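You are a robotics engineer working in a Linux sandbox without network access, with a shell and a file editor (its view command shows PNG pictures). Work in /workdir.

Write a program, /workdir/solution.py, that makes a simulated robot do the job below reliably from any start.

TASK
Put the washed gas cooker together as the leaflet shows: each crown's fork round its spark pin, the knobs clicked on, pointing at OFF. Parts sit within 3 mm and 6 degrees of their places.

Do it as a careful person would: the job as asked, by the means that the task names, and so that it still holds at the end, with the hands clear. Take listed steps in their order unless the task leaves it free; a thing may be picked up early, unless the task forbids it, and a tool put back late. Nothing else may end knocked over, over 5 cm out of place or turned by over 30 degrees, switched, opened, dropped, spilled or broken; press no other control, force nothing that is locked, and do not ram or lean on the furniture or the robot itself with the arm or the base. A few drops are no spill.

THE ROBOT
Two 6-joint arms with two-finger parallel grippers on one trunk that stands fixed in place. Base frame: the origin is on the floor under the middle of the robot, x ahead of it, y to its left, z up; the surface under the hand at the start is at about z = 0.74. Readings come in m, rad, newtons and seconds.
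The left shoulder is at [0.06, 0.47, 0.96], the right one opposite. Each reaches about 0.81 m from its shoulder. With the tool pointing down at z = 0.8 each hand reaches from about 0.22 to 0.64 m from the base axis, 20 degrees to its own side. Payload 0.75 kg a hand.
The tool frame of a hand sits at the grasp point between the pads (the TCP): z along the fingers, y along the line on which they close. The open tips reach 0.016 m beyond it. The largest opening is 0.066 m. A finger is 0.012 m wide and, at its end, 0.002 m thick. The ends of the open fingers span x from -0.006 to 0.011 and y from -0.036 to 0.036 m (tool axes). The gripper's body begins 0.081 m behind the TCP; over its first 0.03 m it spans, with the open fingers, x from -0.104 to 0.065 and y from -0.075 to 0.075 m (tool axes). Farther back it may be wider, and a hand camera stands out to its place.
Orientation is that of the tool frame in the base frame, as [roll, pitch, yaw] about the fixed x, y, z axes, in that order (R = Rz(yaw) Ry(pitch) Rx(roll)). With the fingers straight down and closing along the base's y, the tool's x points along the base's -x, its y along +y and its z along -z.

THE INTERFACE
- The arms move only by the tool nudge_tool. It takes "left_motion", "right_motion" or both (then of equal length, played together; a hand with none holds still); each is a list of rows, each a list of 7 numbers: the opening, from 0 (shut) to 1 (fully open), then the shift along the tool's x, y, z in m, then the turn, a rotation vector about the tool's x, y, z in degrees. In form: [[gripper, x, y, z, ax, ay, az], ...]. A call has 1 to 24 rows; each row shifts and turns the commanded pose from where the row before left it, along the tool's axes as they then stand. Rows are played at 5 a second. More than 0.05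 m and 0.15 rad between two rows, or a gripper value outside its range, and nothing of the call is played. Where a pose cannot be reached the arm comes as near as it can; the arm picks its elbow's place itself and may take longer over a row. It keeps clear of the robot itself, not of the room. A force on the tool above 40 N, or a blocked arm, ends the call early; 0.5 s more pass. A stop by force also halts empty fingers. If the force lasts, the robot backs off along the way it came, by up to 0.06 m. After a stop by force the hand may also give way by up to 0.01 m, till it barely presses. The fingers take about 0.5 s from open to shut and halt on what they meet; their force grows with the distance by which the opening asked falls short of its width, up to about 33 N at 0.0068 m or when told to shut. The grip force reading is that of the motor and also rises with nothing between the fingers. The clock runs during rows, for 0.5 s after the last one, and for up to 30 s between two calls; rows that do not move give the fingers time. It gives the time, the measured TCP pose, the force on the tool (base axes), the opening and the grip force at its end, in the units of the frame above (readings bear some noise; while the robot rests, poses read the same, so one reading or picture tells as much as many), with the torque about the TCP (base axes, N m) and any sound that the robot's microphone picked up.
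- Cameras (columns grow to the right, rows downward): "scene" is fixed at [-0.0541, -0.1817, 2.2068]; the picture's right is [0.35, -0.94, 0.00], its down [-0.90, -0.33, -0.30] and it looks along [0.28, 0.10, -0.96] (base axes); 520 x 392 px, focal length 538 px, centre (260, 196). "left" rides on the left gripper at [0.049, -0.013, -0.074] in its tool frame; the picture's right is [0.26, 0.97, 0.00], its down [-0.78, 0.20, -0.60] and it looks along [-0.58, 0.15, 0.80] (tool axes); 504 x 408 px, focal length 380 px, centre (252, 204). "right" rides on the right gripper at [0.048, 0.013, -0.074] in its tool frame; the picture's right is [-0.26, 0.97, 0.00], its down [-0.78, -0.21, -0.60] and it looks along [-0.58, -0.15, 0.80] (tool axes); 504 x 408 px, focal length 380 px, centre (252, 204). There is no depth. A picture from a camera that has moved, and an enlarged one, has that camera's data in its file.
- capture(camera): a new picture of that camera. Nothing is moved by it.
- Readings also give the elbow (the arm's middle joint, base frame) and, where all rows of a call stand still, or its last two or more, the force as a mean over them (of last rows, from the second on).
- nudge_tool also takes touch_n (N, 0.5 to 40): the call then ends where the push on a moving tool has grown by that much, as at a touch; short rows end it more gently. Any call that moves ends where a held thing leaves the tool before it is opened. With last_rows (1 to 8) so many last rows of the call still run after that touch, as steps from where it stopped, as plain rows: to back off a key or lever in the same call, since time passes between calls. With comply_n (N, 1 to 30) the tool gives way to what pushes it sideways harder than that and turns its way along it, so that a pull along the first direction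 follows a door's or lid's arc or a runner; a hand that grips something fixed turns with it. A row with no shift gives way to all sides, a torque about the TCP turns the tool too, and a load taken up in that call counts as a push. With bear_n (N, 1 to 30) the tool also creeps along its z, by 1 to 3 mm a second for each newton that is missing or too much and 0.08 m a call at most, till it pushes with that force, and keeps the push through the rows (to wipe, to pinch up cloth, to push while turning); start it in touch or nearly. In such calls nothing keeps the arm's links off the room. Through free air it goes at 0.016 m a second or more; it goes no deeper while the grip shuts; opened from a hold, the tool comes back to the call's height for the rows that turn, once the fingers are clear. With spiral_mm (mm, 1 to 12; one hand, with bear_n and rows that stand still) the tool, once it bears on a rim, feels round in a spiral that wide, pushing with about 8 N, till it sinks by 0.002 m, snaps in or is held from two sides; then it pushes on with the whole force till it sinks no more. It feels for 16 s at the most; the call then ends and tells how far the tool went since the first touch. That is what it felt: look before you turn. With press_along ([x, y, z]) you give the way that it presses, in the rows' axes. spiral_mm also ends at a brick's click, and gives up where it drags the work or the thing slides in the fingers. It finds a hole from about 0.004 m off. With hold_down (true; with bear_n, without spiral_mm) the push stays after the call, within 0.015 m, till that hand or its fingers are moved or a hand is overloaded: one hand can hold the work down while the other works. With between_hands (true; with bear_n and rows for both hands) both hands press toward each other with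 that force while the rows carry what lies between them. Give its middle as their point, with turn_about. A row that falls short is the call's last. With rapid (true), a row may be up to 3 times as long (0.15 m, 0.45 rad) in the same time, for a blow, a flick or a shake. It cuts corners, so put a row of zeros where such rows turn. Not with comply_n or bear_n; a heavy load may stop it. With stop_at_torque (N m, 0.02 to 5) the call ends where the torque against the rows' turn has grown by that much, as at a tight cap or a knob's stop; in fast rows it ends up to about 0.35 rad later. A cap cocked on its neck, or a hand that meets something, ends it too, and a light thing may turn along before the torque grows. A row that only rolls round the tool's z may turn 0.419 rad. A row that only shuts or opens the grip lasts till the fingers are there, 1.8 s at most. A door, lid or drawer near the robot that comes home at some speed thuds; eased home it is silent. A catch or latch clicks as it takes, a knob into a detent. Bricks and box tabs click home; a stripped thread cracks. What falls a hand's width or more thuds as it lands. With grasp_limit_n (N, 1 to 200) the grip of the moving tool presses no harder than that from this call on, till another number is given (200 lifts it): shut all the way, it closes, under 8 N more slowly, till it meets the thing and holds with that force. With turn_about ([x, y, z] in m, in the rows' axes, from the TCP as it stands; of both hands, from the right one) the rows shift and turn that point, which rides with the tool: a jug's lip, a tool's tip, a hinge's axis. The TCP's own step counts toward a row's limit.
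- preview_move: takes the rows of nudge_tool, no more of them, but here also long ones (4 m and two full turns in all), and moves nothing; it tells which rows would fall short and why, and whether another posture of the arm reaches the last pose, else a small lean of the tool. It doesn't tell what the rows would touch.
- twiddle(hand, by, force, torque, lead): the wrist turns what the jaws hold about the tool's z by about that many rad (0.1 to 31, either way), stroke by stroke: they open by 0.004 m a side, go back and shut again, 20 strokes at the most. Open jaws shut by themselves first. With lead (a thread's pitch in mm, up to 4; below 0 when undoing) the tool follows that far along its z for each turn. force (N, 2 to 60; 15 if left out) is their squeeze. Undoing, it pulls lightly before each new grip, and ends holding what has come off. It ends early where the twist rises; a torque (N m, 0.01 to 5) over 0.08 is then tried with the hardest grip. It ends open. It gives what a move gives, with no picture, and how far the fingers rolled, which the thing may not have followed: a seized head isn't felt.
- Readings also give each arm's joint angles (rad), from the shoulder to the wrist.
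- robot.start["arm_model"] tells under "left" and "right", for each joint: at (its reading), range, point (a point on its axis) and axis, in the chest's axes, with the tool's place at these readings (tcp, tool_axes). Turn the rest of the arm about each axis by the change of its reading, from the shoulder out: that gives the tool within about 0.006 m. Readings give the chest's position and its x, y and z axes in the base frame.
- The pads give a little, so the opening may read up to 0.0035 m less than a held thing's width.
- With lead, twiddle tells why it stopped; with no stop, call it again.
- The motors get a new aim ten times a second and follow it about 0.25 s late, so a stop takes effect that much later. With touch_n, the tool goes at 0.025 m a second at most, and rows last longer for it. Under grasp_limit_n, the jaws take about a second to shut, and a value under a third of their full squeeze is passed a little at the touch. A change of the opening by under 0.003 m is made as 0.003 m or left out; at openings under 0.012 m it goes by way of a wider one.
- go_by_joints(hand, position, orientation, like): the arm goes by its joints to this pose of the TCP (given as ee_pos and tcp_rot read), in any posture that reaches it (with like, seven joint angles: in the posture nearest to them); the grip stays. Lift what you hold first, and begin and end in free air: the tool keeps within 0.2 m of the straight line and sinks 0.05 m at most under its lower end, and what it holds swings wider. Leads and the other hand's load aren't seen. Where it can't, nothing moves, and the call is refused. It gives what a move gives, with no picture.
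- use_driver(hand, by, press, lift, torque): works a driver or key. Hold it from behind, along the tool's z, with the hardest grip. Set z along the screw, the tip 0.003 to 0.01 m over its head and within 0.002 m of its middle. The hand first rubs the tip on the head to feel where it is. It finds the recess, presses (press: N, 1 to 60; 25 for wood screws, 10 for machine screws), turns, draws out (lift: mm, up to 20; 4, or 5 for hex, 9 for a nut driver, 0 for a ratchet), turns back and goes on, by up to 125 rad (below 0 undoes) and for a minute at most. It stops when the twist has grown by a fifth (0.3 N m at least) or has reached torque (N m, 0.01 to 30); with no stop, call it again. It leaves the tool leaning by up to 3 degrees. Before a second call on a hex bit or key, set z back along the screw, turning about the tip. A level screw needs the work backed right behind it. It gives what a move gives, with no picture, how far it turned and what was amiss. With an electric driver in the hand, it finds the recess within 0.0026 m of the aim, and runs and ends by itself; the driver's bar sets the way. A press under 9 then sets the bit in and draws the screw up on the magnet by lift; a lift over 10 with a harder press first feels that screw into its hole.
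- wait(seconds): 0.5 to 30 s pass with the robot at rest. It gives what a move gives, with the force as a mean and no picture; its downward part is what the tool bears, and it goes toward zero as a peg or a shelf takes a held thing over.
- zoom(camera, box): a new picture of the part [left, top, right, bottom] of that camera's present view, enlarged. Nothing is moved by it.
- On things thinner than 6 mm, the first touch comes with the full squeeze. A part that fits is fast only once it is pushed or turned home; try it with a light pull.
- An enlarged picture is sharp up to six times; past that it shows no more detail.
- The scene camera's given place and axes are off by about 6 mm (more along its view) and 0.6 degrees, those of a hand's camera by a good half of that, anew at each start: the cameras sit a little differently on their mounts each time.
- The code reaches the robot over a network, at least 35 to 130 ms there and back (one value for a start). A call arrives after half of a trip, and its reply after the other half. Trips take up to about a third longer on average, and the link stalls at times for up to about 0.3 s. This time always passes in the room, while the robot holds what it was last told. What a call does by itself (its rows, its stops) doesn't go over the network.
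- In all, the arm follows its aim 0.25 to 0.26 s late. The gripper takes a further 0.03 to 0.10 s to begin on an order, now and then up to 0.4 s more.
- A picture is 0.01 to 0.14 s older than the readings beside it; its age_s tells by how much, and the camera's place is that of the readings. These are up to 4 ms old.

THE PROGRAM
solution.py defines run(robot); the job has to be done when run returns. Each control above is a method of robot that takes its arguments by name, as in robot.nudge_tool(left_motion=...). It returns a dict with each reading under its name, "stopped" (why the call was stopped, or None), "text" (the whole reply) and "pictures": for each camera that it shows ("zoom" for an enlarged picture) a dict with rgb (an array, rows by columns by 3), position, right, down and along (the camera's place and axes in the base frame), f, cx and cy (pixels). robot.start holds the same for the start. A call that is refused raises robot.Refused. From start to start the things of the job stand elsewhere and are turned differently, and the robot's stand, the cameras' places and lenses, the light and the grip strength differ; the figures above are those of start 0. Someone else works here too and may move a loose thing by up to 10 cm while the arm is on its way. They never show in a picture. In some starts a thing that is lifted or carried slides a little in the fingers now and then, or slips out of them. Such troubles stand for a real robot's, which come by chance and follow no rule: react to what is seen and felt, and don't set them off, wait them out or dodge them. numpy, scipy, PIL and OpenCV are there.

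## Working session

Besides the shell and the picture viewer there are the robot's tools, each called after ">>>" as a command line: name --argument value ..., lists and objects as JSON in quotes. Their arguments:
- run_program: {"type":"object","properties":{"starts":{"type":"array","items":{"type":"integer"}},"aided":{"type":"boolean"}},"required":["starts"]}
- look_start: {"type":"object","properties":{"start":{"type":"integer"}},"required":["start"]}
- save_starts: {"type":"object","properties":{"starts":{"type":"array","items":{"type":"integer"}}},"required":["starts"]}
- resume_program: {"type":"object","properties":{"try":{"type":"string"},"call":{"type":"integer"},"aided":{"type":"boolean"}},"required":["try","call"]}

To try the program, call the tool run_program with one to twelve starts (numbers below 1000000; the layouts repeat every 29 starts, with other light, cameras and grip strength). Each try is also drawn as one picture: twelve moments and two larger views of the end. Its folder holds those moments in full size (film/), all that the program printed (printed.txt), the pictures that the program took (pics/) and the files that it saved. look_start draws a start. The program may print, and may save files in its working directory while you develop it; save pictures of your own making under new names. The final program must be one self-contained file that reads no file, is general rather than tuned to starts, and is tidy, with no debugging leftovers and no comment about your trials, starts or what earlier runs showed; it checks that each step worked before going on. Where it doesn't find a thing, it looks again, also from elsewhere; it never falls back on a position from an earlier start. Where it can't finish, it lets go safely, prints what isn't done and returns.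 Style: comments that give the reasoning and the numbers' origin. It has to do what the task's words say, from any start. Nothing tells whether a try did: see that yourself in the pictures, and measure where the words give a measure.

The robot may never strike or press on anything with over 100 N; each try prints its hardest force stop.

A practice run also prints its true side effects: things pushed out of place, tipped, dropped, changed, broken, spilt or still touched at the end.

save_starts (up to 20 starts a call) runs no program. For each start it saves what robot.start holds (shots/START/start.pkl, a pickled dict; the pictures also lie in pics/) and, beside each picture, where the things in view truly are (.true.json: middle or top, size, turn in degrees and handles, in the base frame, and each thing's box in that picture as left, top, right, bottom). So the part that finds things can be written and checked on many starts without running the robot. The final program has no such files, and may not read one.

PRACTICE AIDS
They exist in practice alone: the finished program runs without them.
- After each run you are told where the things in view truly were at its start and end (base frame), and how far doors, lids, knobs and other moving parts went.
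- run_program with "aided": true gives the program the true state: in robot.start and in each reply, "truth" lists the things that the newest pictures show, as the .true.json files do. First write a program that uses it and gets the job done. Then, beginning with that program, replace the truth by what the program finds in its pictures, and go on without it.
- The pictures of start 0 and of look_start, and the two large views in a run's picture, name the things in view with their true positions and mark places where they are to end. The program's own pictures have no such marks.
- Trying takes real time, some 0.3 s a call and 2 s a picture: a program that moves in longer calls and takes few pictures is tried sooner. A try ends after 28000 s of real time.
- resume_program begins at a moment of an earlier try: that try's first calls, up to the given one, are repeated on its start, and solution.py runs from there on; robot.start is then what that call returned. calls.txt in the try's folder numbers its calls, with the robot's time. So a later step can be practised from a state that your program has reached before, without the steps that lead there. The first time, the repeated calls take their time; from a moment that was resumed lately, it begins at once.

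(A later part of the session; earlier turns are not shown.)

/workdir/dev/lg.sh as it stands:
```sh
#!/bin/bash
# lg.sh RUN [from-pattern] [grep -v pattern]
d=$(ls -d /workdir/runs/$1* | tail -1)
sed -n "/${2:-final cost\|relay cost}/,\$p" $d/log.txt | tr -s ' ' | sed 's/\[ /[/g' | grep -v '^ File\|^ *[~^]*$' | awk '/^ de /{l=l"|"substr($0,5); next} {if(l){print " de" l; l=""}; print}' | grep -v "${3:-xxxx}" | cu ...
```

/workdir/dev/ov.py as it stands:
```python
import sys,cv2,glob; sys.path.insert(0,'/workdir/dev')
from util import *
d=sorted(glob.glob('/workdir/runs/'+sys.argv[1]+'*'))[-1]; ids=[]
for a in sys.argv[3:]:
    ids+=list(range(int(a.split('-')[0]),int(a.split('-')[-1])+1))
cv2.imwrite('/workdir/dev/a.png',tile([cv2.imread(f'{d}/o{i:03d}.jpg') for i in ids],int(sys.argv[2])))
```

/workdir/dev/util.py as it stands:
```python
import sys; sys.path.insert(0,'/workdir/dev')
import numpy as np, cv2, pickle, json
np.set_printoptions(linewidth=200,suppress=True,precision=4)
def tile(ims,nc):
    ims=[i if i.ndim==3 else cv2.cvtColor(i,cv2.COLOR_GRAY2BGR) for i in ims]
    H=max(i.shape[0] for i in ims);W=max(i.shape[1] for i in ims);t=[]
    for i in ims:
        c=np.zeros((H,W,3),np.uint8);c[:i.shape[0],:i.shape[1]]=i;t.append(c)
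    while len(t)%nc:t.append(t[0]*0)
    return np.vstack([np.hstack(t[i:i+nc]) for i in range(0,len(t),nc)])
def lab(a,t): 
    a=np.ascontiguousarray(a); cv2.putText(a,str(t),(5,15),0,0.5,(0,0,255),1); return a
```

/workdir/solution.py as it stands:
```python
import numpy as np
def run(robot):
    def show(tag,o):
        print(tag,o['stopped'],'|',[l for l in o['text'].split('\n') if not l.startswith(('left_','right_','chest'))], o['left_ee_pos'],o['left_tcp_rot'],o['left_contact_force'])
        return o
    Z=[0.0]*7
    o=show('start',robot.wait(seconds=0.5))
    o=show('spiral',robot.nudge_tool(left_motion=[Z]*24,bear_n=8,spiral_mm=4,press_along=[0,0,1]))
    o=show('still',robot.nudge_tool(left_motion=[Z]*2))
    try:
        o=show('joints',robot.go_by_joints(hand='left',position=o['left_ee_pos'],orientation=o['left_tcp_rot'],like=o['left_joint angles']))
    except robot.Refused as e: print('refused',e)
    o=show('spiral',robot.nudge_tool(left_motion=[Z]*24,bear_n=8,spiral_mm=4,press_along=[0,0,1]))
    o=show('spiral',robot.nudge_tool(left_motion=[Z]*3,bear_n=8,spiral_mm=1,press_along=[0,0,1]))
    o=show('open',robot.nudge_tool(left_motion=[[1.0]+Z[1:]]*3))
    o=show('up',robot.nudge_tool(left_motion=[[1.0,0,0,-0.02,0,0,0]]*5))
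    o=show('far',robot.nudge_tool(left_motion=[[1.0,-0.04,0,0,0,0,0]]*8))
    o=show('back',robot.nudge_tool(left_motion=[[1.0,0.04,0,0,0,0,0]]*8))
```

```bash
cd /workdir; dev/lg.sh 021_start15 "^knob" "^ de\|at grasp\|width\|opened" 200 | grep "cooker\| end" | head -12;  dev/lg.sh 021_start7 "^medium cap.*final" " cooker \|opened" 300 | head -22; python dev/ov.py 021_start15 3 129 131 133
```

```text
 [129/c560] cooker share 0.00 hits 0 [0. -0. 0. 0. 0. -0.]
 [131/c566] cooker share 0.00 hits 0 [-0. -0. 0. -0. -0. 0.]
 end [0.3 -2.8 0.5 -1.3 0.3 -0.1]
 [133/c582] cooker share 0.89 hits 14 [-0. -0. 0. 0. 0. 0.]
 [137/c595] cooker share 0.72 hits 8 [-0. 0. 0. 0. 0. 0.]
 [139/c600] cooker share 0.00 hits 0 [-0. -0. 0. -0. 0. -0.]
 end [-0.3 -2.4 1.1 -0.8 1. 0.2]
 [141/c619] cooker share 0.79 hits 13 [-0. -0. 0. -0. 0. -0.]
 [145/c634] cooker share 0.63 hits 8 [-0. 0. 0. 0. -0. 0.]
 [147/c639] cooker share 0.00 hits 0 [-0. 0. 0. 0. 0. -0.]
 end [0.1 -2.1 1. -0.5 0.5 0.1]
 [149/c654] cooker share 0.87 hits 13 [0. 0. 0. 0. -0. -0.]
medium cap left final cost 5.1 lean 30 grip 0 t=186
 [50/c200] find medium cap share 0.88 hits 71 [-6.2 -1.8 -1.5 -0.6 -0.7 0. ]
 de|[0.5 0.4 20.1] f3 e|[2.4 -1.7 16.2] f4 e|[3.4 -2.8 12.6] f4 |[4. -4.3 12.2] f3 e|[3.8 -3.9 11.3] f5 e|[4.2 -1.4 8.8] f5 w|[4.2 -1.3 8.6] f6 w|[3.9 -0.1 6.6] f6 w|[3.9 -0.1 6.3] f6 w|[4. 0.2 6.1] f5 w|[3.8 0.3 5.6] f6 w|[3.8 0.3 5.5] f8 w|[3.8 0.3 5.4] f8 w|[3.6 -0.1 5.3] f5 w|[3.6 0. 5.2] f6 w|[
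 STOP 221 stopped in row 1 (left hand): the force on the tool passed its limit at 40 N (the readings are from after the stop); the commanded pose is now the measured one 301.7
TROUBLE medium cap the left arm stopped: stopped in row 1 (left hand): the force on the tool passed its limit at 40 N (the readings are from after the stop); the commanded pose is now the measured one
 blob [562. 8.] [('mcap', 0.87, 42)]
 [51/c228] seen medium cap share 0.87 hits 70 [1. 2. 0.4 0. -0. 0. ]
 blob [590. 388.] [('port', 0.4, 23)]
 [52/c229] seen pot support share 0.40 hits 180 [-1.4 0.2 0.2 0.1 0.1 51.2]
medium cap left final cost 5.1 lean 30 grip 0 t=313
 [53/c232] find medium cap share 0.84 hits 53 [-6.3 -1.4 -1.8 -0.2 -0.2 0. ]
 de|[-1.8 1.9 18.5] f4 e|[4. -3.4 15.1] f3 |[4.7 -4.2 14.9] f3 e|[4.1 -3.5 11.8] f4 e|[3.9 -2.7 11.3] f5 |[4.5 -0.7 9. ] f6 w|[4.3 -0.6 8.9] f7 w|[4.4 -0.7 8.8] f8 w|[3.8 0.1 5.7] f9 w|[3.7 0. 5.6] f9 w|[3.7 0. 5.6] f8 w|[3.9 0. 5.8] f8 w|[4. 0.1 5.8] f9 w|[4. 0.1 5.7] f9 w|[3.3 -0.4 5.4] f6 w|[3.5 
 STOP 254 stopped in row 1 (left hand): the force on the tool passed its limit at 40 N (the readings are from after the stop); the commanded pose is now the measured one 338.3
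TROUBLE medium cap the left arm stopped: stopped in row 1 (left hand): the force on the tool passed its limit at 40 N (the readings are from after the stop); the commanded pose is now the measured one
 blob [556.2 11.5] [('mcap', 0.98, 50)]
 [54/c261] seen medium cap share 0.98 hits 78 [2. -2.5 -2.6 -0.4 -1.1 -0. ]
TROUBLE medium cap no grasp reaches it
 blob [562. 8.] [('mcap', 0.87, 42)]
 [55/c267] seen medium cap share 0.87 hits 70 [1. 2. 0.4 0. -0. 0. ]
medium cap left final cost 5.1 lean 30 grip 0 t=364
 [56/c270] find medium cap share 0.87 hits 55 [-6.2 -1.5 -2.9 0.1 -0.2 0. ]
 de|[0.6 0. 20.5] f3 e|[3.7 -3. 16.9] f4 |[4.7 -3.8 17.1] f4 |[3.4 -3. 12.8] f4 |[3.4 -3. 12.4] f7 |[4.2 -2.6 9.8] f5 e|[4.3 -1. 6.4] f4 we|[3.8 0.9 4.1] f5 w|[3.8 1.8 3.5] f5 w|[4. 1.8 3.2] f9 w|[3.9 1.9 3.2] f6 w|[3.8 1.9 3.3] f7 w|[3.7 1.9 3.3] f6 w|[3.7 1.9 3.3] f5 w|[3.6 1.8 3.4] f6 w|[2.9 1. 3
```

View /workdir/dev/a.png

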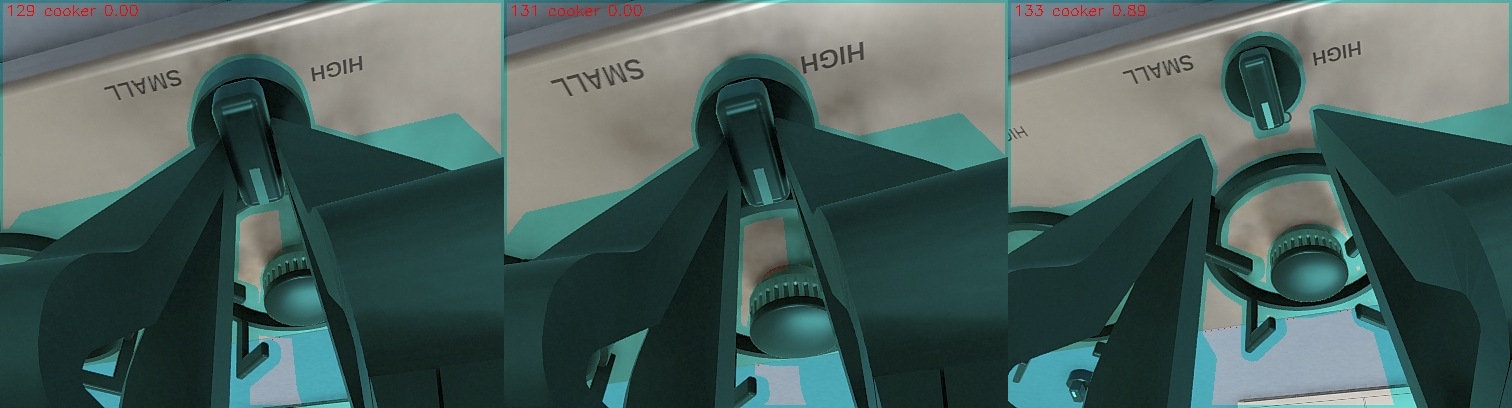

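```bash
cd /workdir/dev; cat t18.py | head -40; cat util.py | head -30
```

```text
from off import *
import json
rng=np.random.default_rng(int(sys.argv[1])); rnd=int(sys.argv[1])>0
def mk(n):
    w=n.split(); return {'crown':lambda:Crown(w[0]),'cap':lambda:Cap(w[0]),'knob':Knob,'support':Support}[w[-1]]()
F=[]
for s in range(int(sys.argv[2]),int(sys.argv[3])):
    th={}
    for c in ['scene','left','right']:
        for t in json.load(open(f'shots/{s}/pics/000_{c}.true.json'))['things']: th[(t['name'],tuple(t['centre']))]=t
    rob=Fake(pickle.load(open(f'shots/{s}/start.pkl','rb'))); arms=[Arm(rob,x) for x in('left','right')]; cal=Calibration(arms); parts=[]
    for t in th.values():
        if 'cooker' in t['name']: cal.put_cooker(level(t['centre'][:2]+[.798],(t['yaw']+90)*DEG)@level([.015,0,0]))
        elif 'leaf' not in t['name']:
            p=mk(t['name']); yaw=(t['yaw']+90)*DEG; p.pose=level(t['centre'][:2]+[.74],yaw)@level([-.0055*(p.kind=='crown'),0,0],rng.uniform(0,7)*rnd); parts.append(p)
    room=Room(cal,parts); room.bare[:]=1; room.bare[MAP[...,0]<.25]=0; room.bare[MAP[...,0]>.66]=0; o=f'{s} n{len(parts)}:'; t0=time.time()
    for kind in('crown','cap','pot support','knob'):
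        ps=[p for p in parts if p.kind==kind]; ys=sorted(BURNERS,key=lambda y:apply(cal.cooker,[0,y,0])[1]); ps.sort(key=lambda p:p.pose[1,3])
        for k,p in enumerate(ps):
            y=BURNERS[['large','small','medium'].index(p.size)] if p.size else ys[k]
            p.seat=cal.cooker@level([STEM_X*(kind=='knob'),y,p.rise]); o+=' '+kind[-2:]
            for it in range(4):
                a=min(arms,key=lambda a:norm(a.shoulder-p.pose[:3,3])); d=p.pose[:3,3]-a.shoulder
                info=f"{s} {p.name} it{it} at {p.pose[:2,3].round(2)} d={norm(d[:2]):.3f} off={wrap(yaw_of(p.pose)-np.arctan2(d[1],d[0]),np.pi)/DEG:.0f} back={apply(inv(cal.cooker),p.pose[:3,3])[:2].round(2)}"
                try: m,fin=plan(room,arms,p)
                except Trouble: F.append('FAIL '+info+str([int(np.isfinite(Hold(room,a,p,g).costs(p.pose[:3,3])).sum()) for g in p.grips])); p.pose=p.seat; break
                lean=np.arccos(-m.grasp[2,2])/DEG
                if m.cost>9 or it>1: F.append(info+f' cost {m.cost:.1f} lean {lean:.0f} grip{p.grips.index(m.grip)} {fin}')
                o+=f"{m.arm.side[0].upper()}{lean:.0f}"+('' if fin else 'ct'[int(m.target[2,3]<.76)]); p.pose=m.target
                if fin: break
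    if len(sys.argv)>4: print(o,f'{time.time()-t0:.0f}s',flush=True)
print('\n'.join(F))
import sys; sys.path.insert(0,'/workdir/dev')
import numpy as np, cv2, pickle, json
np.set_printoptions(linewidth=200,suppress=True,precision=4)
def tile(ims,nc):
    ims=[i if i.ndim==3 else cv2.cvtColor(i,cv2.COLOR_GRAY2BGR) for i in ims]
    H=max(i.shape[0] for i in ims);W=max(i.shape[1] for i in ims);t=[]
    for i in ims:
        c=np.zeros((H,W,3),np.uint8);c[:i.shape[0],:i.shape[1]]=i;t.append(c)
    while len(t)%nc:t.append(t[0]*0)
    return np.vstack([np.hstack(t[i:i+nc]) for i in range(0,len(t),nc)])
def lab(a,t): 
    a=np.ascontiguousarray(a); cv2.putText(a,str(t),(5,15),0,0.5,(0,0,255),1); return a
```

```bash
cd /workdir; ls; ls dev dev/src; wc -l dev/src/*; cat dev/build.sh; cat dev/src/00_head.py
```

```text
__pycache__
dev
pics
runs
shots
solution.py
start0
dev:
a.png
b.png
ba.py
ba.txt
ba0.pkl
ba1.pkl
ba2.pkl
ba2.py
ba3.py
build.sh
dbg.py
e10.py
e2.py
e3.py
e4.py
e5.py
e6.py
e7.py
e8.py
e9.py
ed.py
fing.py
g_cap.png
g_crown.png
g_knob.png
g_support.png
geo.py
kin.py
lay.py
lg.sh
lib7.py
m1.png
m2.png
mont.py
o1.txt
o2.txt
off.py
ov.py
partviews.pkl
src
t1.py
t10.py
t11.py
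t12.py
t13.py
t14.py
t15.py
t16.py
t17.py
t18.py
t19.py
t2.py
t20.py
t21.py
t22.py
t23.py
t24.py
t25.py
t26.py
t27.py
t28.py
t29.py
t3.py
t30.py
t4.py
t5.py
t6.py
t7.py
t8.py
t9.py
tile.py
tr.py
util.py
vis0.py

dev/src:
00_head.py
20_vision.py
25_solids.py
30_things.py
32_parts.py
35_arm.py
40_calib.py
50_survey.py
55_room.py
60_hand.py
70_job.py
  108 dev/src/00_head.py
  185 dev/src/20_vision.py
   78 dev/src/25_solids.py
   78 dev/src/30_things.py
  145 dev/src/32_parts.py
  218 dev/src/35_arm.py
   91 dev/src/40_calib.py
  129 dev/src/50_survey.py
  156 dev/src/55_room.py
  196 dev/src/60_hand.py
  209 dev/src/70_job.py
 1593 total
#!/bin/bash
cd /workdir
if [ "$1" = final ]; then cat dev/src/*.py | grep -v '#DBG$' > solution.py; else cat dev/src/*.py dev/dbg.py "$@" > solution.py; fi
python -m py_compile solution.py && wc -l solution.py
"""Put the washed gas cooker together: crowns, caps, pot supports, then knobs.

The fixed camera finds the cooker and the parts. Each hand's camera is then
calibrated against its own fingers and against the cooker, because the joint
readings are degrees off. Every part is measured before the grasp, in the hand
and on its seat by fitting a model of its edges to the picture. A part that one
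arm cannot carry to its seat with a nearly upright hand is first set down where
that arm, or the other one, can take it well.

Lengths are in metres, angles in radians, poses are 4 x 4 matrices in the base
frame unless their name says otherwise.
"""
import collections
import itertools

import cv2
import numpy as np
from scipy.spatial.transform import Rotation

MM = 0.001
DEG = np.pi / 180
UP = np.array([0.0, 0.0, 1.0])


class Trouble(Exception):
    """A step did not work out; the caller looks again and retries."""


# ---------------------------------------------------------------- poses

def rot_y(a):
    c, s = np.cos(a), np.sin(a)
    return np.array([[c, 0, s], [0, 1, 0], [-s, 0, c]])


def rot_z(a):
    c, s = np.cos(a), np.sin(a)
    return np.array([[c, -s, 0], [s, c, 0], [0, 0, 1]])


def frame(position=(0, 0, 0), axes=np.eye(3)):
    pose = np.eye(4)
    pose[:3, :3], pose[:3, 3] = axes, position
    return pose


def level(position=(0, 0, 0), yaw=0.0):
    return frame(position, rot_z(yaw))


def inv(pose):
    return frame(-pose[:3, :3].T @ pose[:3, 3], pose[:3, :3].T)


def apply(pose, points):
    return np.asarray(points) @ pose[:3, :3].T + pose[:3, 3]


def from_twist(twist):
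    """Pose from six numbers: a shift and a rotation vector."""
    return frame(twist[:3], cv2.Rodrigues(np.array(twist[3:], float))[0])


def to_twist(pose):
    return np.r_[pose[:3, 3], Rotation.from_matrix(pose[:3, :3]).as_rotvec()]


def shifted(pose, shift):
    return frame(pose[:3, 3] + shift, pose[:3, :3])


def blend(a, b, share):
    return a @ from_twist(share * to_twist(inv(a) @ b))


def spread_at(pose, deviations):
    """The covariance, in a thing's own frame, of errors in the frame in which it has this pose."""
    errors = np.array([to_twist(inv(pose) @ from_twist(1e-5 * axis) @ pose) / 1e-5 for axis in np.eye(6)]).T * deviations
    return errors @ errors.T


def yaw_of(pose):
    return np.arctan2(pose[1, 0] - pose[0, 1], pose[0, 0] + pose[1, 1])


def tilt_of(pose):
    return np.arccos(np.clip(pose[2, 2], -1, 1))


def wrap(angle, period=2 * np.pi):
    return (angle + period / 2) % period - period / 2


def norm(vector):
    return float(np.linalg.norm(vector))


def unit(vectors):
    return vectors / (np.linalg.norm(vectors, axis=-1, keepdims=True) + 1e-12)


def hand_axes(heading, lean):
    """Fingers down, then leant toward `heading`, the way the hand's camera looks.

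    The fingers always close along a level line."""
    return rot_z(heading) @ rot_y(-lean) @ np.diag([-1.0, 1.0, -1.0])
```

```bash
cd /workdir; cat dev/src/35_arm.py dev/src/55_room.py
```

```text
# ---------------------------------------------------------------- arms

# Link sizes and joint ranges as robot.start["arm_model"] gives them. The last
# three axes meet in the wrist, so the joints follow from a pose in closed form.
UPPER_ARM = np.array([0.06, 0.0, 0.30])
FOREARM, HAND = 0.30, 0.1998
JOINT_LOW = np.array([-3.05, -1.81, 0.25, -3.05, -1.83, -3.05])
JOINT_HIGH = np.array([3.05, 1.22, 3.10, 3.05, 2.19, 3.05])
# Planned poses leave room for corrections, and keep the wrist from lying straight, where it flips.
EASY_LOW = np.array([-2.9, -1.6, 0.2, -1.7, 0.22, -2.9])
EASY_HIGH = np.array([2.9, 1.205, 3.0, 1.7, 2.1, 2.9])
# Straight, the arm spans 0.606 m from shoulder to wrist.
STRETCH = 0.598
# Against its friction and the arm's weight, a rising shoulder stays this far behind its command.
SHOULDER_LAG = 2 * DEG
# Folded inward over the robot's own base, where it hides none of the table.
PARKED = np.array([1.45, -0.45, 1.95, 0.0, 1.64, 0.0])


class Arm:
    """One arm. `reading` and `command` are in the terms of the motors' readings;
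    `pose` is where the fingers really are, by the calibration in `errors`."""

    def __init__(self, robot, side):
        self.robot, self.side = robot, side
        self.sign = 1 if side == "right" else -1
        self.shoulder = (np.array(robot.start["chest position"])
                         + robot.start["arm_model"][side]["point"][1])
        self.errors = np.zeros(len(ARM_ERRORS))
        self.grip, self.heard = 1.0, ""
        self._take(robot.start)
        self.command = self.reading
        # The camera's pose in the hand: as stated, and as it turns out to be.
        self.nominal_mount = inv(self.reading) @ View(robot.start["pictures"][side]).given
        self.mount = self.nominal_mount

    def _take(self, reply):
        self.reply = reply
        self.heard += str(reply.get("heard", ""))
        axes = Rotation.from_euler("xyz", reply[self.side + "_tcp_rot"]).as_matrix()
        self.reading = frame(reply[self.side + "_ee_pos"], axes)
        self.width = reply[self.side + "_width"]
        self.force = np.array(reply[self.side + "_contact_force"])

    def forward(self, q):
        axes = rot_z(self.sign * q[0]) @ rot_y(q[1])
        elbow = self.shoulder + axes @ UPPER_ARM
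        axes = axes @ rot_y(q[2])
        wrist = elbow + FOREARM * axes[:, 2]
        axes = axes @ rot_z(self.sign * q[3]) @ rot_y(q[4]) @ rot_z(self.sign * q[5])
        return frame(wrist + HAND * axes[:, 2], axes)

    def joints(self, pose):
        """Joint angles for a pose; beyond its reach the arm is stretched toward it."""
        w = pose[:3, 3] - HAND * pose[:3, 2] - self.shoulder
        upper, crank = norm(UPPER_ARM), np.arctan2(UPPER_ARM[0], UPPER_ARM[2])
        cos = np.clip((w @ w - upper ** 2 - FOREARM ** 2) / (2 * upper * FOREARM), -1, 1)
        bend, azimuth = np.arccos(cos), np.arctan2(w[1], w[0])
        raised = (np.arctan2(np.hypot(w[0], w[1]), w[2]) - crank
                  - np.arctan2(FOREARM * np.sin(bend), upper + FOREARM * cos))
        r = (rot_z(azimuth) @ rot_y(raised + bend + crank)).T @ pose[:3, :3]
        return np.array([self.sign * azimuth, raised, bend + crank,
                         self.sign * np.arctan2(r[1, 2], r[0, 2]),
                         np.arccos(np.clip(r[2, 2], -1, 1)),
                         self.sign * np.arctan2(r[2, 1], -r[2, 0])])

    def strain(self, pose):
        """0 for a pose that is easy to hold, more near the arm's limits, infinite beyond them."""
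        stretch = norm(pose[:3, 3] - HAND * pose[:3, 2] - self.shoulder)
        q = self.joints(pose) - self.errors[:6]
        if stretch > STRETCH or np.any(q < EASY_LOW) or np.any(q > EASY_HIGH):
            return np.inf
        return (max(0, (stretch - 0.56) / 0.03) ** 2 + max(0, (q[1] - 1.1) / 0.06) ** 2
                + max(0, (0.5 - q[4]) / 0.2) ** 2 + (q[3] / 1.2) ** 2 + 0.2 * (q[5] / 2) ** 2)

    @staticmethod
    def _joint_errors(q, errors):
        """Fixed offsets, and a give of the wrist that grows as the hand leans out."""
        return errors[:6] + errors[6] * np.sin(q[1] + q[2] + q[4]) * np.eye(6)[4]

    def actual(self, reading, errors=None):
        errors = self.errors if errors is None else errors
        q = self.joints(reading)
        pose = self.forward(q + self._joint_errors(q, errors)) @ from_twist(errors[7:13])
        return shifted(pose, errors[13:])

    def as_read(self, pose):
        """The reading at which the fingers really are at `pose`."""
        q = self.joints(shifted(pose, -self.errors[13:]) @ inv(from_twist(self.errors[7:13])))
        return self.forward(np.clip(q - self._joint_errors(q, self.errors), JOINT_LOW, JOINT_HIGH))

    @property
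    def pose(self):
        return self.actual(self.reading)

    def play(self, commands, rest=0, **options):
        """Play commanded poses, then `rest` still rows. Returns why it stopped early, or None."""
        rows, last = [], self.command
        for command in commands:
            step = to_twist(inv(last) @ command)
            count = int(max(norm(step[:3]) / 0.045, norm(step[3:]) / 0.14)) + 1
            start = last
            for k in range(1, count + 1):
                here = blend(start, command, k / count)
                step, last = to_twist(inv(last) @ here), here
                rows.append([float(v) for v in (self.grip, *step[:3], *step[3:] / DEG)])
        rows += [[float(self.grip)] + [0.0] * 6] * rest
        for k in range(0, len(rows), 24):
            self._take(self.robot.nudge_tool(**{self.side + "_motion": rows[k:k + 24]}, **options))
            if self.reply["stopped"]:
                self.command = self.reading
                return self.reply["stopped"]
        # Friction accounts for up to 4 cm; well beyond that the arm has fallen short.
        short = norm(last[:3, 3] - self.reading[:3, 3]) > 70 * MM
        self.command = self.reading if short else last
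        return "it fell short" if short else None

    def move(self, commands, rest=0):
        stopped = self.play(commands, rest)
        if stopped:
            raise Trouble(f"the {self.side} arm stopped: {stopped}")

    def path(self, goal, step):
        """Poses that lead to a goal by turning all joints evenly."""
        a, b = self.joints(self.reading), self.joints(self.as_read(goal))
        coarse = [self.forward(a + (b - a) * share) for share in np.linspace(0, 1, 11)]
        moves = [to_twist(inv(p) @ q) for p, q in zip(coarse, coarse[1:])]
        count = int(10 * max(max(norm(m[:3]) / step, norm(m[3:]) / 0.13) for m in moves)) + 1
        return [self.actual(self.forward(a + (b - a) * k / count)) for k in range(count + 1)]

    def follow(self, poses):
        """Take the fingers through some poses, leading the shoulder wherever it rises."""
        commands, last, lead = [], self.joints(self.reading)[1], 0.0
        before = self.joints(self.reading), self.joints(self.command)  #DBG
        for pose in poses:
            q = self.joints(self.as_read(pose))
            if abs(q[1] - last) > 0.1 * DEG:
                last, lead = q[1], SHOULDER_LAG * (q[1] < last)
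            commands.append(self.forward(q - lead * np.eye(6)[1]))
        self.move(commands)
        keep('follow', self.side, before, np.array([self.joints(c) for c in commands]), self.joints(self.reading), (self.pose - poses[-1])[:3, 3])  #DBG

    def steer(self, goal, point=TIP):
        """Move the command by what the hand still lacks to its `goal`, turning about `point`.

        The command thus keeps its lead over the hand, which friction demands."""
        pose, aim = self.pose, self.actual(self.command)
        axes = goal[:3, :3] @ pose[:3, :3].T @ aim[:3, :3]
        place = apply(aim, point) + apply(goal, point) - apply(pose, point)
        target = self.as_read(frame(place - axes @ point, axes))
        count = int(norm(target[:3, 3] - self.command[:3, 3]) / (12 * MM)) + 1
        self.move([blend(self.command, target, (k + 1) / count) for k in range(count)])

    def descend(self, point, goal, end, tolerance):
        """Let `point` (in the hand) down toward the place `goal`, until it is `end` over it
        or bears on something. Returns how high over the goal it has got.

        Reversing the shoulder takes 2 cm of command, so it only ever goes down. Waist
        and elbow follow closely; they aim so that the shoulder's arc passes through the goal."""
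        free, last = 4.0, np.inf
        for step in range(30):
            q, here = self.joints(self.reading), apply(self.pose, point)
            slopes = np.array([apply(self.actual(self.forward(q + 1e-4 * axis)), point) - here
                               for axis in np.eye(6)[:3]]).T / 1e-4
            height = here[2] - goal[2]
            turns = np.linalg.solve(slopes, goal - here + UP * min(height, 0))
            outward = slopes[:, 2] - slopes[:, 1] * slopes[2, 2] / slopes[2, 1]
            due = abs(turns) * (norm(slopes[:, 0]), 0, norm(outward)) > tolerance
            say(f'    de {(here - goal) / MM} f{self.force[2]:.0f} {"w" * int(due[0])}{"e" * int(due[2])}')  #DBG
            # The upward force read while it still sinks is friction; 5 N on top of that is a touch.
            if step and last - height > MM:
                free = max(free, min(self.force[2], 9.0))
            elif self.force[2] > free + 5:
                break
            # It waits 6 mm short of the goal until the aim is good.
            waiting = due.any() and step < 16 and height > 2 * MM
            if height < end + 0.7 * MM and not waiting:
                break
            turns *= 0.9 * due
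            down = np.clip(height - (max(end, 6 * MM) if waiting else end), 0, 4 * MM)
            turns[1] = max(0, (down + slopes[2, 2] * turns[2]) / -slopes[2, 1])
            self.move([self.forward(np.clip(self.joints(self.command) + np.r_[turns, 0, 0, 0], JOINT_LOW, JOINT_HIGH))])
            last = height
        return apply(self.pose, point)[2] - goal[2]

    def hull(self, opening):
        """Points over the hand's underside, closest together near the fingertips."""
        fingers = finger_points(np.vstack([FINGER_SKIN, FINGER_ROOT]), opening)
        return np.vstack([*fingers, HAND_BODY, apply(self.mount, CAMERA_BOX)])

    def picture(self):
        return View(self.robot.capture(camera=self.side)["pictures"][self.side])

    def look(self):
        return self.prepared(self.picture())

    def prepared(self, view):
        """A view from this hand, with its camera put right and the fingers masked out."""
        view.reading = view.given @ inv(self.nominal_mount)
        view.camera = self.mount
        for shape in (FINGER_BLADE, FINGER_ROOT):
            for points in finger_points(shape, self.width):
                view.hide(points)
        view.camera = self.actual(view.reading) @ self.mount
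        return view

        self.grip = float(np.clip(opening / FULL_OPENING, 0, 1))
        self.play([], rest=3)


# What is unknown about an arm, as standard deviations: the six joint offsets (the
# wrist's make up most of the stated 2 to 6 degrees), the wrist's give, and what
# is left over at the fingers and at the shoulder.
ARM_ERRORS = np.r_[np.array([0.7, 0.7, 0.7, 3, 3, 3, 0.5]) * DEG,
                   [1 * MM] * 3, [0.3 * DEG] * 3, [1.5 * MM] * 3]


# ---------------------------------------------------------------- room to move

class Room:
    """How high things stand over each spot. The hand comes from above, so that is all it needs."""

    def __init__(self, calibration, parts):
        self.calibration, self.parts, self.sizes = calibration, parts, [None] * 3
        self.relief = np.zeros(MAP.shape[:2])
        self.bare = np.zeros(MAP.shape[:2])

    @property
    def cooker(self):
        return self.calibration.cooker

    @property
    def table(self):
        return self.cooker[2, 3] - COOKER_HEIGHT

    def seat(self, part):
        return self.cooker @ part.home

    def hide_parts(self, view, but=()):
        for part in self.parts:
            if part not in but and part.pose is not None:
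                for hull in part.hulls:
                    view.hide(apply(part.pose, hull), 5)

    def on_cooker(self, places, margin=0.0):
        local = (places[..., :2] - self.cooker[:2, 3]) @ self.cooker[:2, :2]
        return ((local[..., 0] > COOKER_FRONT - margin) & (local[..., 0] < COOKER_BACK + margin)
                & (abs(local[..., 1]) < COOKER_SIDE + margin))

    def floor(self, places, margin=0.0):
        return self.table + COOKER_HEIGHT * self.on_cooker(places, margin)

    @staticmethod
    def read(image, places):
        cells = np.round((places[..., :2] - MAP[0, 0]) / CELL).astype(int)
        return image[tuple(np.moveaxis(np.clip(cells, 0, np.array(image.shape) - 1), -1, 0))]

    def posts(self, without=None):
        """The cooker's fittings and the parts as upright cylinders: x, y, radius, top."""
        fittings = np.array([each for y in BURNERS for each in (
            (0, y, DISH_FOOT, DISH_HEIGHT), (0, y, SOCKET["large"], SOCKET_HEIGHT),
            (PIN_X["medium"], y, 7 * MM, PIN_HEIGHT), (STEM_X, y, STEM_RADIUS, STEM_HEIGHT))] + [INLET])
        fittings[:, [0, 1, 3]] = apply(self.cooker, fittings[:, [0, 1, 3]])
        return np.vstack([fittings] + [part.posts() for part in self.parts
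                                       if part is not without and part.pose is not None])

    def headroom(self, points, margin, without=None):
        """By how much the lowest of the points (last axis but one) clears what stands within `margin` of it."""
        height = np.maximum(self.floor(points, margin), self.table + self.read(self.relief, points))
        low, high = points[..., :2].reshape(-1, 2).min(0), points[..., :2].reshape(-1, 2).max(0)
        for x, y, radius, top in self.posts(without):
            if np.all(low - radius - margin < (x, y)) and np.all((x, y) < high + radius + margin):
                near = np.hypot(points[..., 0] - x, points[..., 1] - y) < radius + margin
                height = np.maximum(height, top * near)
        return (points[..., 2] - height).min(-1)

    def spots(self, part, shoulders, goal):
        """A few flat, free places to set a part down at, on the bare table or on the cooker's
        top, handy for the arms at these shoulders and else near the goal."""
        places = MAP[::2, ::2].reshape(-1, 2)
        free = (self.on_cooker(places, -part.foot - 8 * MM)
                | ~self.on_cooker(places, part.radius + 25 * MM) & (self.read(self.bare, places) > part.radius + 20 * MM))
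        for x, y, radius, _ in self.posts(part):
            free &= np.hypot(*(places - (x, y)).T) > radius + part.radius + 14 * MM
        spots = np.c_[places, self.floor(places)][free]
        # An upright hand works best at up to 0.5 m from its shoulder.
        far = np.max([np.hypot(*(spots - shoulder)[:, :2].T) for shoulder in shoulders], 0).clip(0.5)
        chosen = []
        for spot in spots[np.argsort(far + 0.1 * np.linalg.norm(spots - goal, axis=1))]:
            if all(norm(spot - other) > 50 * MM for other in chosen):
                chosen.append(spot)
                if len(chosen) == 6:
                    break
        return chosen


# ---------------------------------------------------------------- choosing grasps

HEADINGS = np.arange(72) * 5 * DEG
LEANS = np.r_[np.arange(0, 25, 5), np.arange(25, 51, 2.5)] * DEG
# Setting a part down and taking it anew is worth as much as a lean of 45 degrees.
RELAY_COST = 2.25
Move = collections.namedtuple("Move", "cost arm grip grasp target")


def spun(table, yaw):
    """A table over headings in the room, read by headings about a part that has this yaw."""
    return np.roll(table, -int(round(yaw / HEADINGS[1])), 0)


class Hold:
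    """One arm with one grip on one part. Its tables run over all headings and leans."""

    def __init__(self, room, arm, part, grip):
        self.room, self.arm, self.part, self.grip = room, arm, part, grip
        self.grasps = np.array([[grip.pose(heading, lean) for lean in LEANS] for heading in HEADINGS])
        self.points, shut = (arm.hull(opening) @ self.grasps[..., :3, :3].swapaxes(-1, -2) + self.grasps[..., None, :3, 3]
                             for opening in (grip.opening, grip.width))
        self.own = np.where(part.in_the_way(self.points) | part.in_the_way(shut), np.inf, grip.cost)
        if grip.headings:
            self.own[~np.isin(np.round(HEADINGS / DEG), grip.headings)] = np.inf

    def costs(self, place, seated=False):
        """How awkward it is to take or leave the part at a place."""
        costs = np.full(self.own.shape, np.inf)
        poses = level(place) @ self.grasps
        near = np.linalg.norm(poses[..., :3, 3] - HAND * poses[..., :3, 2] - self.arm.shoulder, axis=-1) < STRETCH
        if near.any() and not (seated and self.grip.makeshift):
            # The fingertips are meant to come close to the burner's own fittings.
            points = (self.points[near] + place)[:, self.points[0, 0, :, 2] > (30 * MM if seated else 0)]
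            close, wide = (self.room.headroom(points, margin, self.part) > 0 for margin in (3 * MM, 12 * MM))
            for (h, l), roomy in zip(np.argwhere(near)[close], wide[close]):
                costs[h, l] = self.arm.strain(poses[h, l]) + (LEANS[l] / (30 * DEG)) ** 2 + (not roomy)
        return costs + seated * (LEANS / self.part.easy_lean) ** 4

    def best(self, here, yaw, there, place, yaws):
        """The cheapest move between two tables, over the yaws at which it may end. The part
        is carried level, so the lean stays the same and the heading turns with it."""
        taken = spun(here, yaw) + self.own
        totals = np.array([taken + spun(there, each) for each in yaws])
        k, h, l = np.unravel_index(totals.argmin(), totals.shape)
        return Move(totals[k, h, l], self.arm, self.grip, self.grasps[h, l], level(place, yaws[k]))


def plan(room, arms, part):
    """The next move for a part, and whether it ends on the seat or only at a spot on the way."""
    holds = [Hold(room, arm, part, grip) for arm in arms for grip in part.grips]
    seat, yaw = room.seat(part)[:3, 3], yaw_of(part.pose)
    seat_yaws = yaw_of(room.cooker) + np.arange(0, 2 * np.pi - 1e-6, part.period or HEADINGS[1])
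    taking = [hold.costs(part.pose[:3, 3]) for hold in holds]
    seating = [hold.costs(seat, seated=True) for hold in holds]

    def cheapest(starts, start_yaw, ends, place, yaws):
        return min((hold.best(here, start_yaw, there, place, yaws) for hold, here, there in zip(holds, starts, ends)),
                   key=lambda move: move.cost)

    def handiest(tables):
        return holds[int(np.argmin([table.min() for table in tables]))].arm.shoulder

    best = direct = cheapest(taking, yaw, seating, seat, seat_yaws)
    if direct.cost > min((spun(here, yaw) + hold.own).min() for hold, here in zip(holds, taking)) + RELAY_COST:
        for spot in room.spots(part, (handiest(taking), handiest(seating)), seat):
            there = [hold.costs(spot) for hold in holds]
            for turn in HEADINGS[::2] if part.period else [0.0]:
                first = cheapest(taking, yaw, there, spot, [turn] if part.period else HEADINGS)
                cost = first.cost + RELAY_COST + cheapest(there, turn, seating, seat, seat_yaws).cost + norm(spot - seat)
                if cost < best.cost:
                    best = first._replace(cost=cost)
    if not np.isfinite(best.cost):
        raise Trouble("no grasp reaches it")
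    return best, best is direct
```

```bash
cd /workdir; cat dev/src/60_hand.py
```

```text
# ---------------------------------------------------------------- taking and putting

# On its way the hand sags by up to 2.5 cm and strays about as far from its path.
CLEARANCE, BERTH = 45 * MM, 35 * MM
# From here in the grasp's frame the camera sees a part whole, beyond the fingertips.
VIEWPOINT = frame((10 * MM, 0, -55 * MM))
# How far a part may be from where it is expected: standing on a flat top, and lying anyhow.
STANDING = np.r_[5 * MM, 5 * MM, 2 * MM, 0.5 * DEG, 0.5 * DEG, 5 * DEG]
ANYHOW = np.r_[5 * MM, 5 * MM, 5 * MM, 8 * DEG, 8 * DEG, 8 * DEG]


class Hand(Arm):
    """An arm at work in the room. `part` is what it holds, and `held` that part's pose in the hand."""

    def __init__(self, robot, side):
        super().__init__(robot, side)
        self.room, self.part, self.held, self.parked = None, None, None, False
        self.opening = FULL_OPENING

    def travel(self, goal):
        """Take the hand to a pose: straight up, over what stands between, and straight down."""
        points = self.hull(self.width)
        if self.part:
            points = np.vstack([points, apply(self.held, self.part.corners)])
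        poses = self.path(goal, 40 * MM)
        lifts = CLEARANCE - self.room.headroom(np.array([apply(pose, points) for pose in poses]), BERTH, self.part)
        # The arm trails by more than a row, so it rises two rows early and sinks two rows late.
        over = [shifted(pose, UP * max(0, *lifts[max(0, k - 2):k + 3])) for k, pose in enumerate(poses)]
        self.parked = False
        self.follow(over[:1] * 2 + over + over[-1:] * 2 + [goal])

    def park(self):
        if not self.parked:
            self.travel(self.actual(self.forward(PARKED)))
            self.parked = True

    def overlook(self, aim, distance, turn=0.0, lean=0.0):
        """A pose from which the camera shows a place, leaning as much more as the arm needs; or None."""
        heading = np.arctan2(*(aim - self.shoulder)[1::-1]) + self.sign * turn
        for more in np.arange(0, 45, 5) * DEG:
            axes = hand_axes(heading, lean + more)
            pose = frame(aim - axes @ (-0.3 * distance, 0, distance - 30 * MM), axes)
            if np.isfinite(self.strain(pose)) and self.room.headroom(apply(pose, self.hull(FULL_OPENING)), BERTH) > 30 * MM:
                return pose
        return None

    def go_to_view(self, grasp):
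        pose = grasp @ VIEWPOINT
        short = 20 * MM - self.room.headroom(apply(pose, self.hull(self.opening)), 12 * MM)
        self.travel(shifted(pose, UP * max(0, short)))

    def find(self, part, reach):
        """Measure a part that lies within `reach` of where it is thought to be."""
        view = self.look()
        standing, tilted = (part.locate(view, guess, reach, spread) for guess, spread in (
            (level(part.pose[:3, 3], yaw_of(part.pose)), STANDING), (part.pose, ANYHOW)))
        # With its tilt left free a model always fits a little better.
        found = tilted if tilted.hits > 1.2 * standing.hits else standing
        note('find' if found is standing else 'findT', part, found, part.pose, view)  #DBG
        if found.share < part.plain:
            raise Trouble("it is not where it was")
        turn = yaw_of(part.pose) + part.turn_from(part.pose, found.pose) - yaw_of(found.pose)
        part.pose = found.pose @ level(yaw=turn)

    def take(self, part, move):
        """Close on a part that has just been measured, and lift it a little."""
        grasp = level(part.pose[:3, 3], yaw_of(part.pose)) @ move.grasp
        for height in (35 * MM, 20 * MM):
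            self.steer(shifted(grasp, UP * height))
        short = self.descend(TIP, apply(grasp, TIP), 0.0, 1.5 * MM)
        say('  at grasp', T6(inv(grasp) @ self.pose), 'tip', (apply(self.pose, TIP) - apply(grasp, TIP)) / MM)  #DBG
        if short > 4 * MM:
            raise Trouble("a finger came down on something")
        # Closing centres it and sets it square to the pads; shift and swing along them remain.
        off = to_twist(frame(-TIP) @ inv(self.pose) @ part.pose @ move.grasp @ frame(TIP)) * (1, 0, 1, 0, 1, 0)
        self.set_grip(0)
        say('  width', round(self.width / MM, 1), move.grip.width / MM)  #DBG
        # The pads give by up to 3.5 mm.
        if not move.grip.width - 3.7 * MM < self.width < move.grip.width + 3 * MM:
            raise Trouble("the fingers did not close on it")
        self.part, self.held = part, frame(TIP) @ from_twist(off) @ frame(-TIP) @ inv(move.grasp)
        self.rise()
        self.look_at_load()

    def rise(self):
        self.follow([shifted(self.pose, UP * height) for height in np.arange(3, 34, 10) * MM])

    def look_at_load(self):
        """Measure the part in the fingers. Returns the view, with that part masked out."""
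        part, view = self.part, self.look()
        camera, view.camera = view.camera, self.mount
        # It may have slid or swung between the pads.
        guesses = [frame(TIP + (x, 0, z), rot_y(swing)) @ frame(-TIP) @ self.held for swing in np.arange(-24, 25, 4) * DEG
                   for x in np.arange(-8, 8.1) * MM for z in np.arange(-10, 10.1, 2) * MM]
        play = np.r_[2 * MM, part.askew * 40 * MM, 2 * MM, part.askew, 3 * DEG, part.askew]
        stayed, *slid = (view.fit(part.outline, start, spread_at(frame(-TIP) @ start, play)) for start in (
            self.held, *(guesses[k] for k in np.argsort(-view.match(part.outline, guesses, 2.0))[:3])))
        found = max(slid, key=lambda fit: fit.hits)
        found = found if found.hits > 1.1 * stayed.hits else stayed
        note('held', part, found, self.held, view)  #DBG
        if found.share < 0.7 * part.plain:
            raise Trouble("it is not seen in the fingers")
        self.held = found.pose
        for hull in part.hulls:
            view.hide(apply(self.held, hull))
        view.camera = camera
        return view

    def sight_cooker(self, view, without):
        """The cooker's pose as this arm would have to reckon it just now."""
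        self.room.hide_parts(view, [without])
        found = self.room.calibration.update(self, view, cooker_outline(self.room.sizes))
        cooker = self.actual(view.reading) @ self.mount @ inv(view.camera) @ self.room.cooker
        note('cooker', None, Fit(self.room.cooker, 0, found.hits, found.share), cooker, view, cooker_outline(self.room.sizes))  #DBG
        return cooker

    def bring(self, target, height):
        """Hold the part level, `height` over a pose."""
        self.steer(shifted(target, UP * height) @ inv(self.held), self.held[:3, 3])

    def let_go(self):
        """Open, and draw back to where the part can be seen."""
        if self.part:
            self.part.pose, self.part = self.pose @ self.held, None
        grasp = self.pose
        self.set_grip(self.opening)
        say('  opened', (self.pose - grasp)[:3, 3] / MM)  #DBG
        self.rise()
        self.go_to_view(grasp)

    def set_down(self, target):
        self.travel(shifted(target, UP * 40 * MM) @ inv(self.held))
        self.bring(target, 20 * MM)
        self.descend(self.held[:3, 3], target[:3, 3], -3 * MM, 4 * MM)
        self.let_go()

    def empty(self):
        """After trouble: put down what is still in the fingers, and get clear."""
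        if self.part and self.width > 2 * MM:
            spot = self.room.spots(self.part, [self.shoulder], self.pose[:3, 3])[0]
            self.set_down(level(spot, yaw_of(self.pose @ self.held)))
        elif not self.parked:
            self.let_go()

    def seat(self, move):
        """Put the part on its seat, guided by the cooker as it shows round the part, and check it."""
        part = self.part
        home = part.home @ level(yaw=yaw_of(move.target) - yaw_of(self.room.cooker))
        self.travel(shifted(move.target, UP * (part.sink + 35 * MM)) @ inv(self.held))
        target = self.sight_cooker(self.look_at_load(), part) @ home
        for height in (22 * MM, 14 * MM):
            self.bring(target, part.sink + height)
        self.descend(self.held[:3, 3], target[:3, 3] + UP * part.sink, 9 * MM, 2 * MM)
        target = self.sight_cooker(self.look_at_load(), part) @ home
        say('  hover', T6(inv(target) @ self.pose @ self.held))  #DBG
        self.heard = ""
        left = self.descend(self.held[:3, 3], target[:3, 3] + UP * part.sink, -4 * MM, 0.7 * MM)
        say('  mouth', left / MM, T6(inv(target) @ self.pose @ self.held))  #DBG
        # A support finds its way down the dish's slope; the others may have come down on a rim.
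        if left > -2.5 * MM and not isinstance(part, Support):
            self.play([], rest=24, bear_n=8, spiral_mm=4, press_along=(-self.pose[2, :3]).tolist())
            say('  spiral', self.force, T6(inv(target) @ self.pose @ self.held))  #DBG
        for _ in range(3):
            left = (self.pose @ self.held)[2, 3] - target[2, 3]
            if left > 2 * MM and self.force[2] < 9:
                self.move([shifted(self.command, -UP * min(left, 4 * MM))])
                say('    sink', T6(inv(target) @ self.pose @ self.held), self.force)  #DBG
        fast = not isinstance(part, Knob) or self.click()
        say('  end', T6(inv(target) @ self.pose @ self.held))  #DBG
        self.let_go()
        part.seated = self.check(part, target) and fast

    def click(self):
        """Push down, harder each time, until a click is heard; such fits take 5 to 25 N."""
        for force in (12, 20, 28):
            if "click" not in self.heard:
                self.play([shifted(self.command, -UP * 1.5 * MM * k) for k in range(1, 25)], touch_n=force)
                say('  press', force, self.force, self.heard)  #DBG
        return "click" in self.heard

    def check(self, part, target):
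        """Whether a part that was just let go of sits on its seat, measured against the cooker."""
        view = self.look()
        found = max(view.fit(part.outline, target, ANYHOW), part.locate(view, part.pose, 4 * MM, ANYHOW),
                    key=lambda fit: fit.hits)
        note('check', part, found, part.pose, view)  #DBG
        if found.share < part.plain:
            raise Trouble("it is not seen on its seat")
        for hull in part.hulls:
            view.hide(apply(found.pose, hull))
        in_view = inv(view.camera) @ found.pose
        self.sight_cooker(view, part)
        part.pose = view.camera @ in_view
        return part.sits_on(self.room.seat(part))
```

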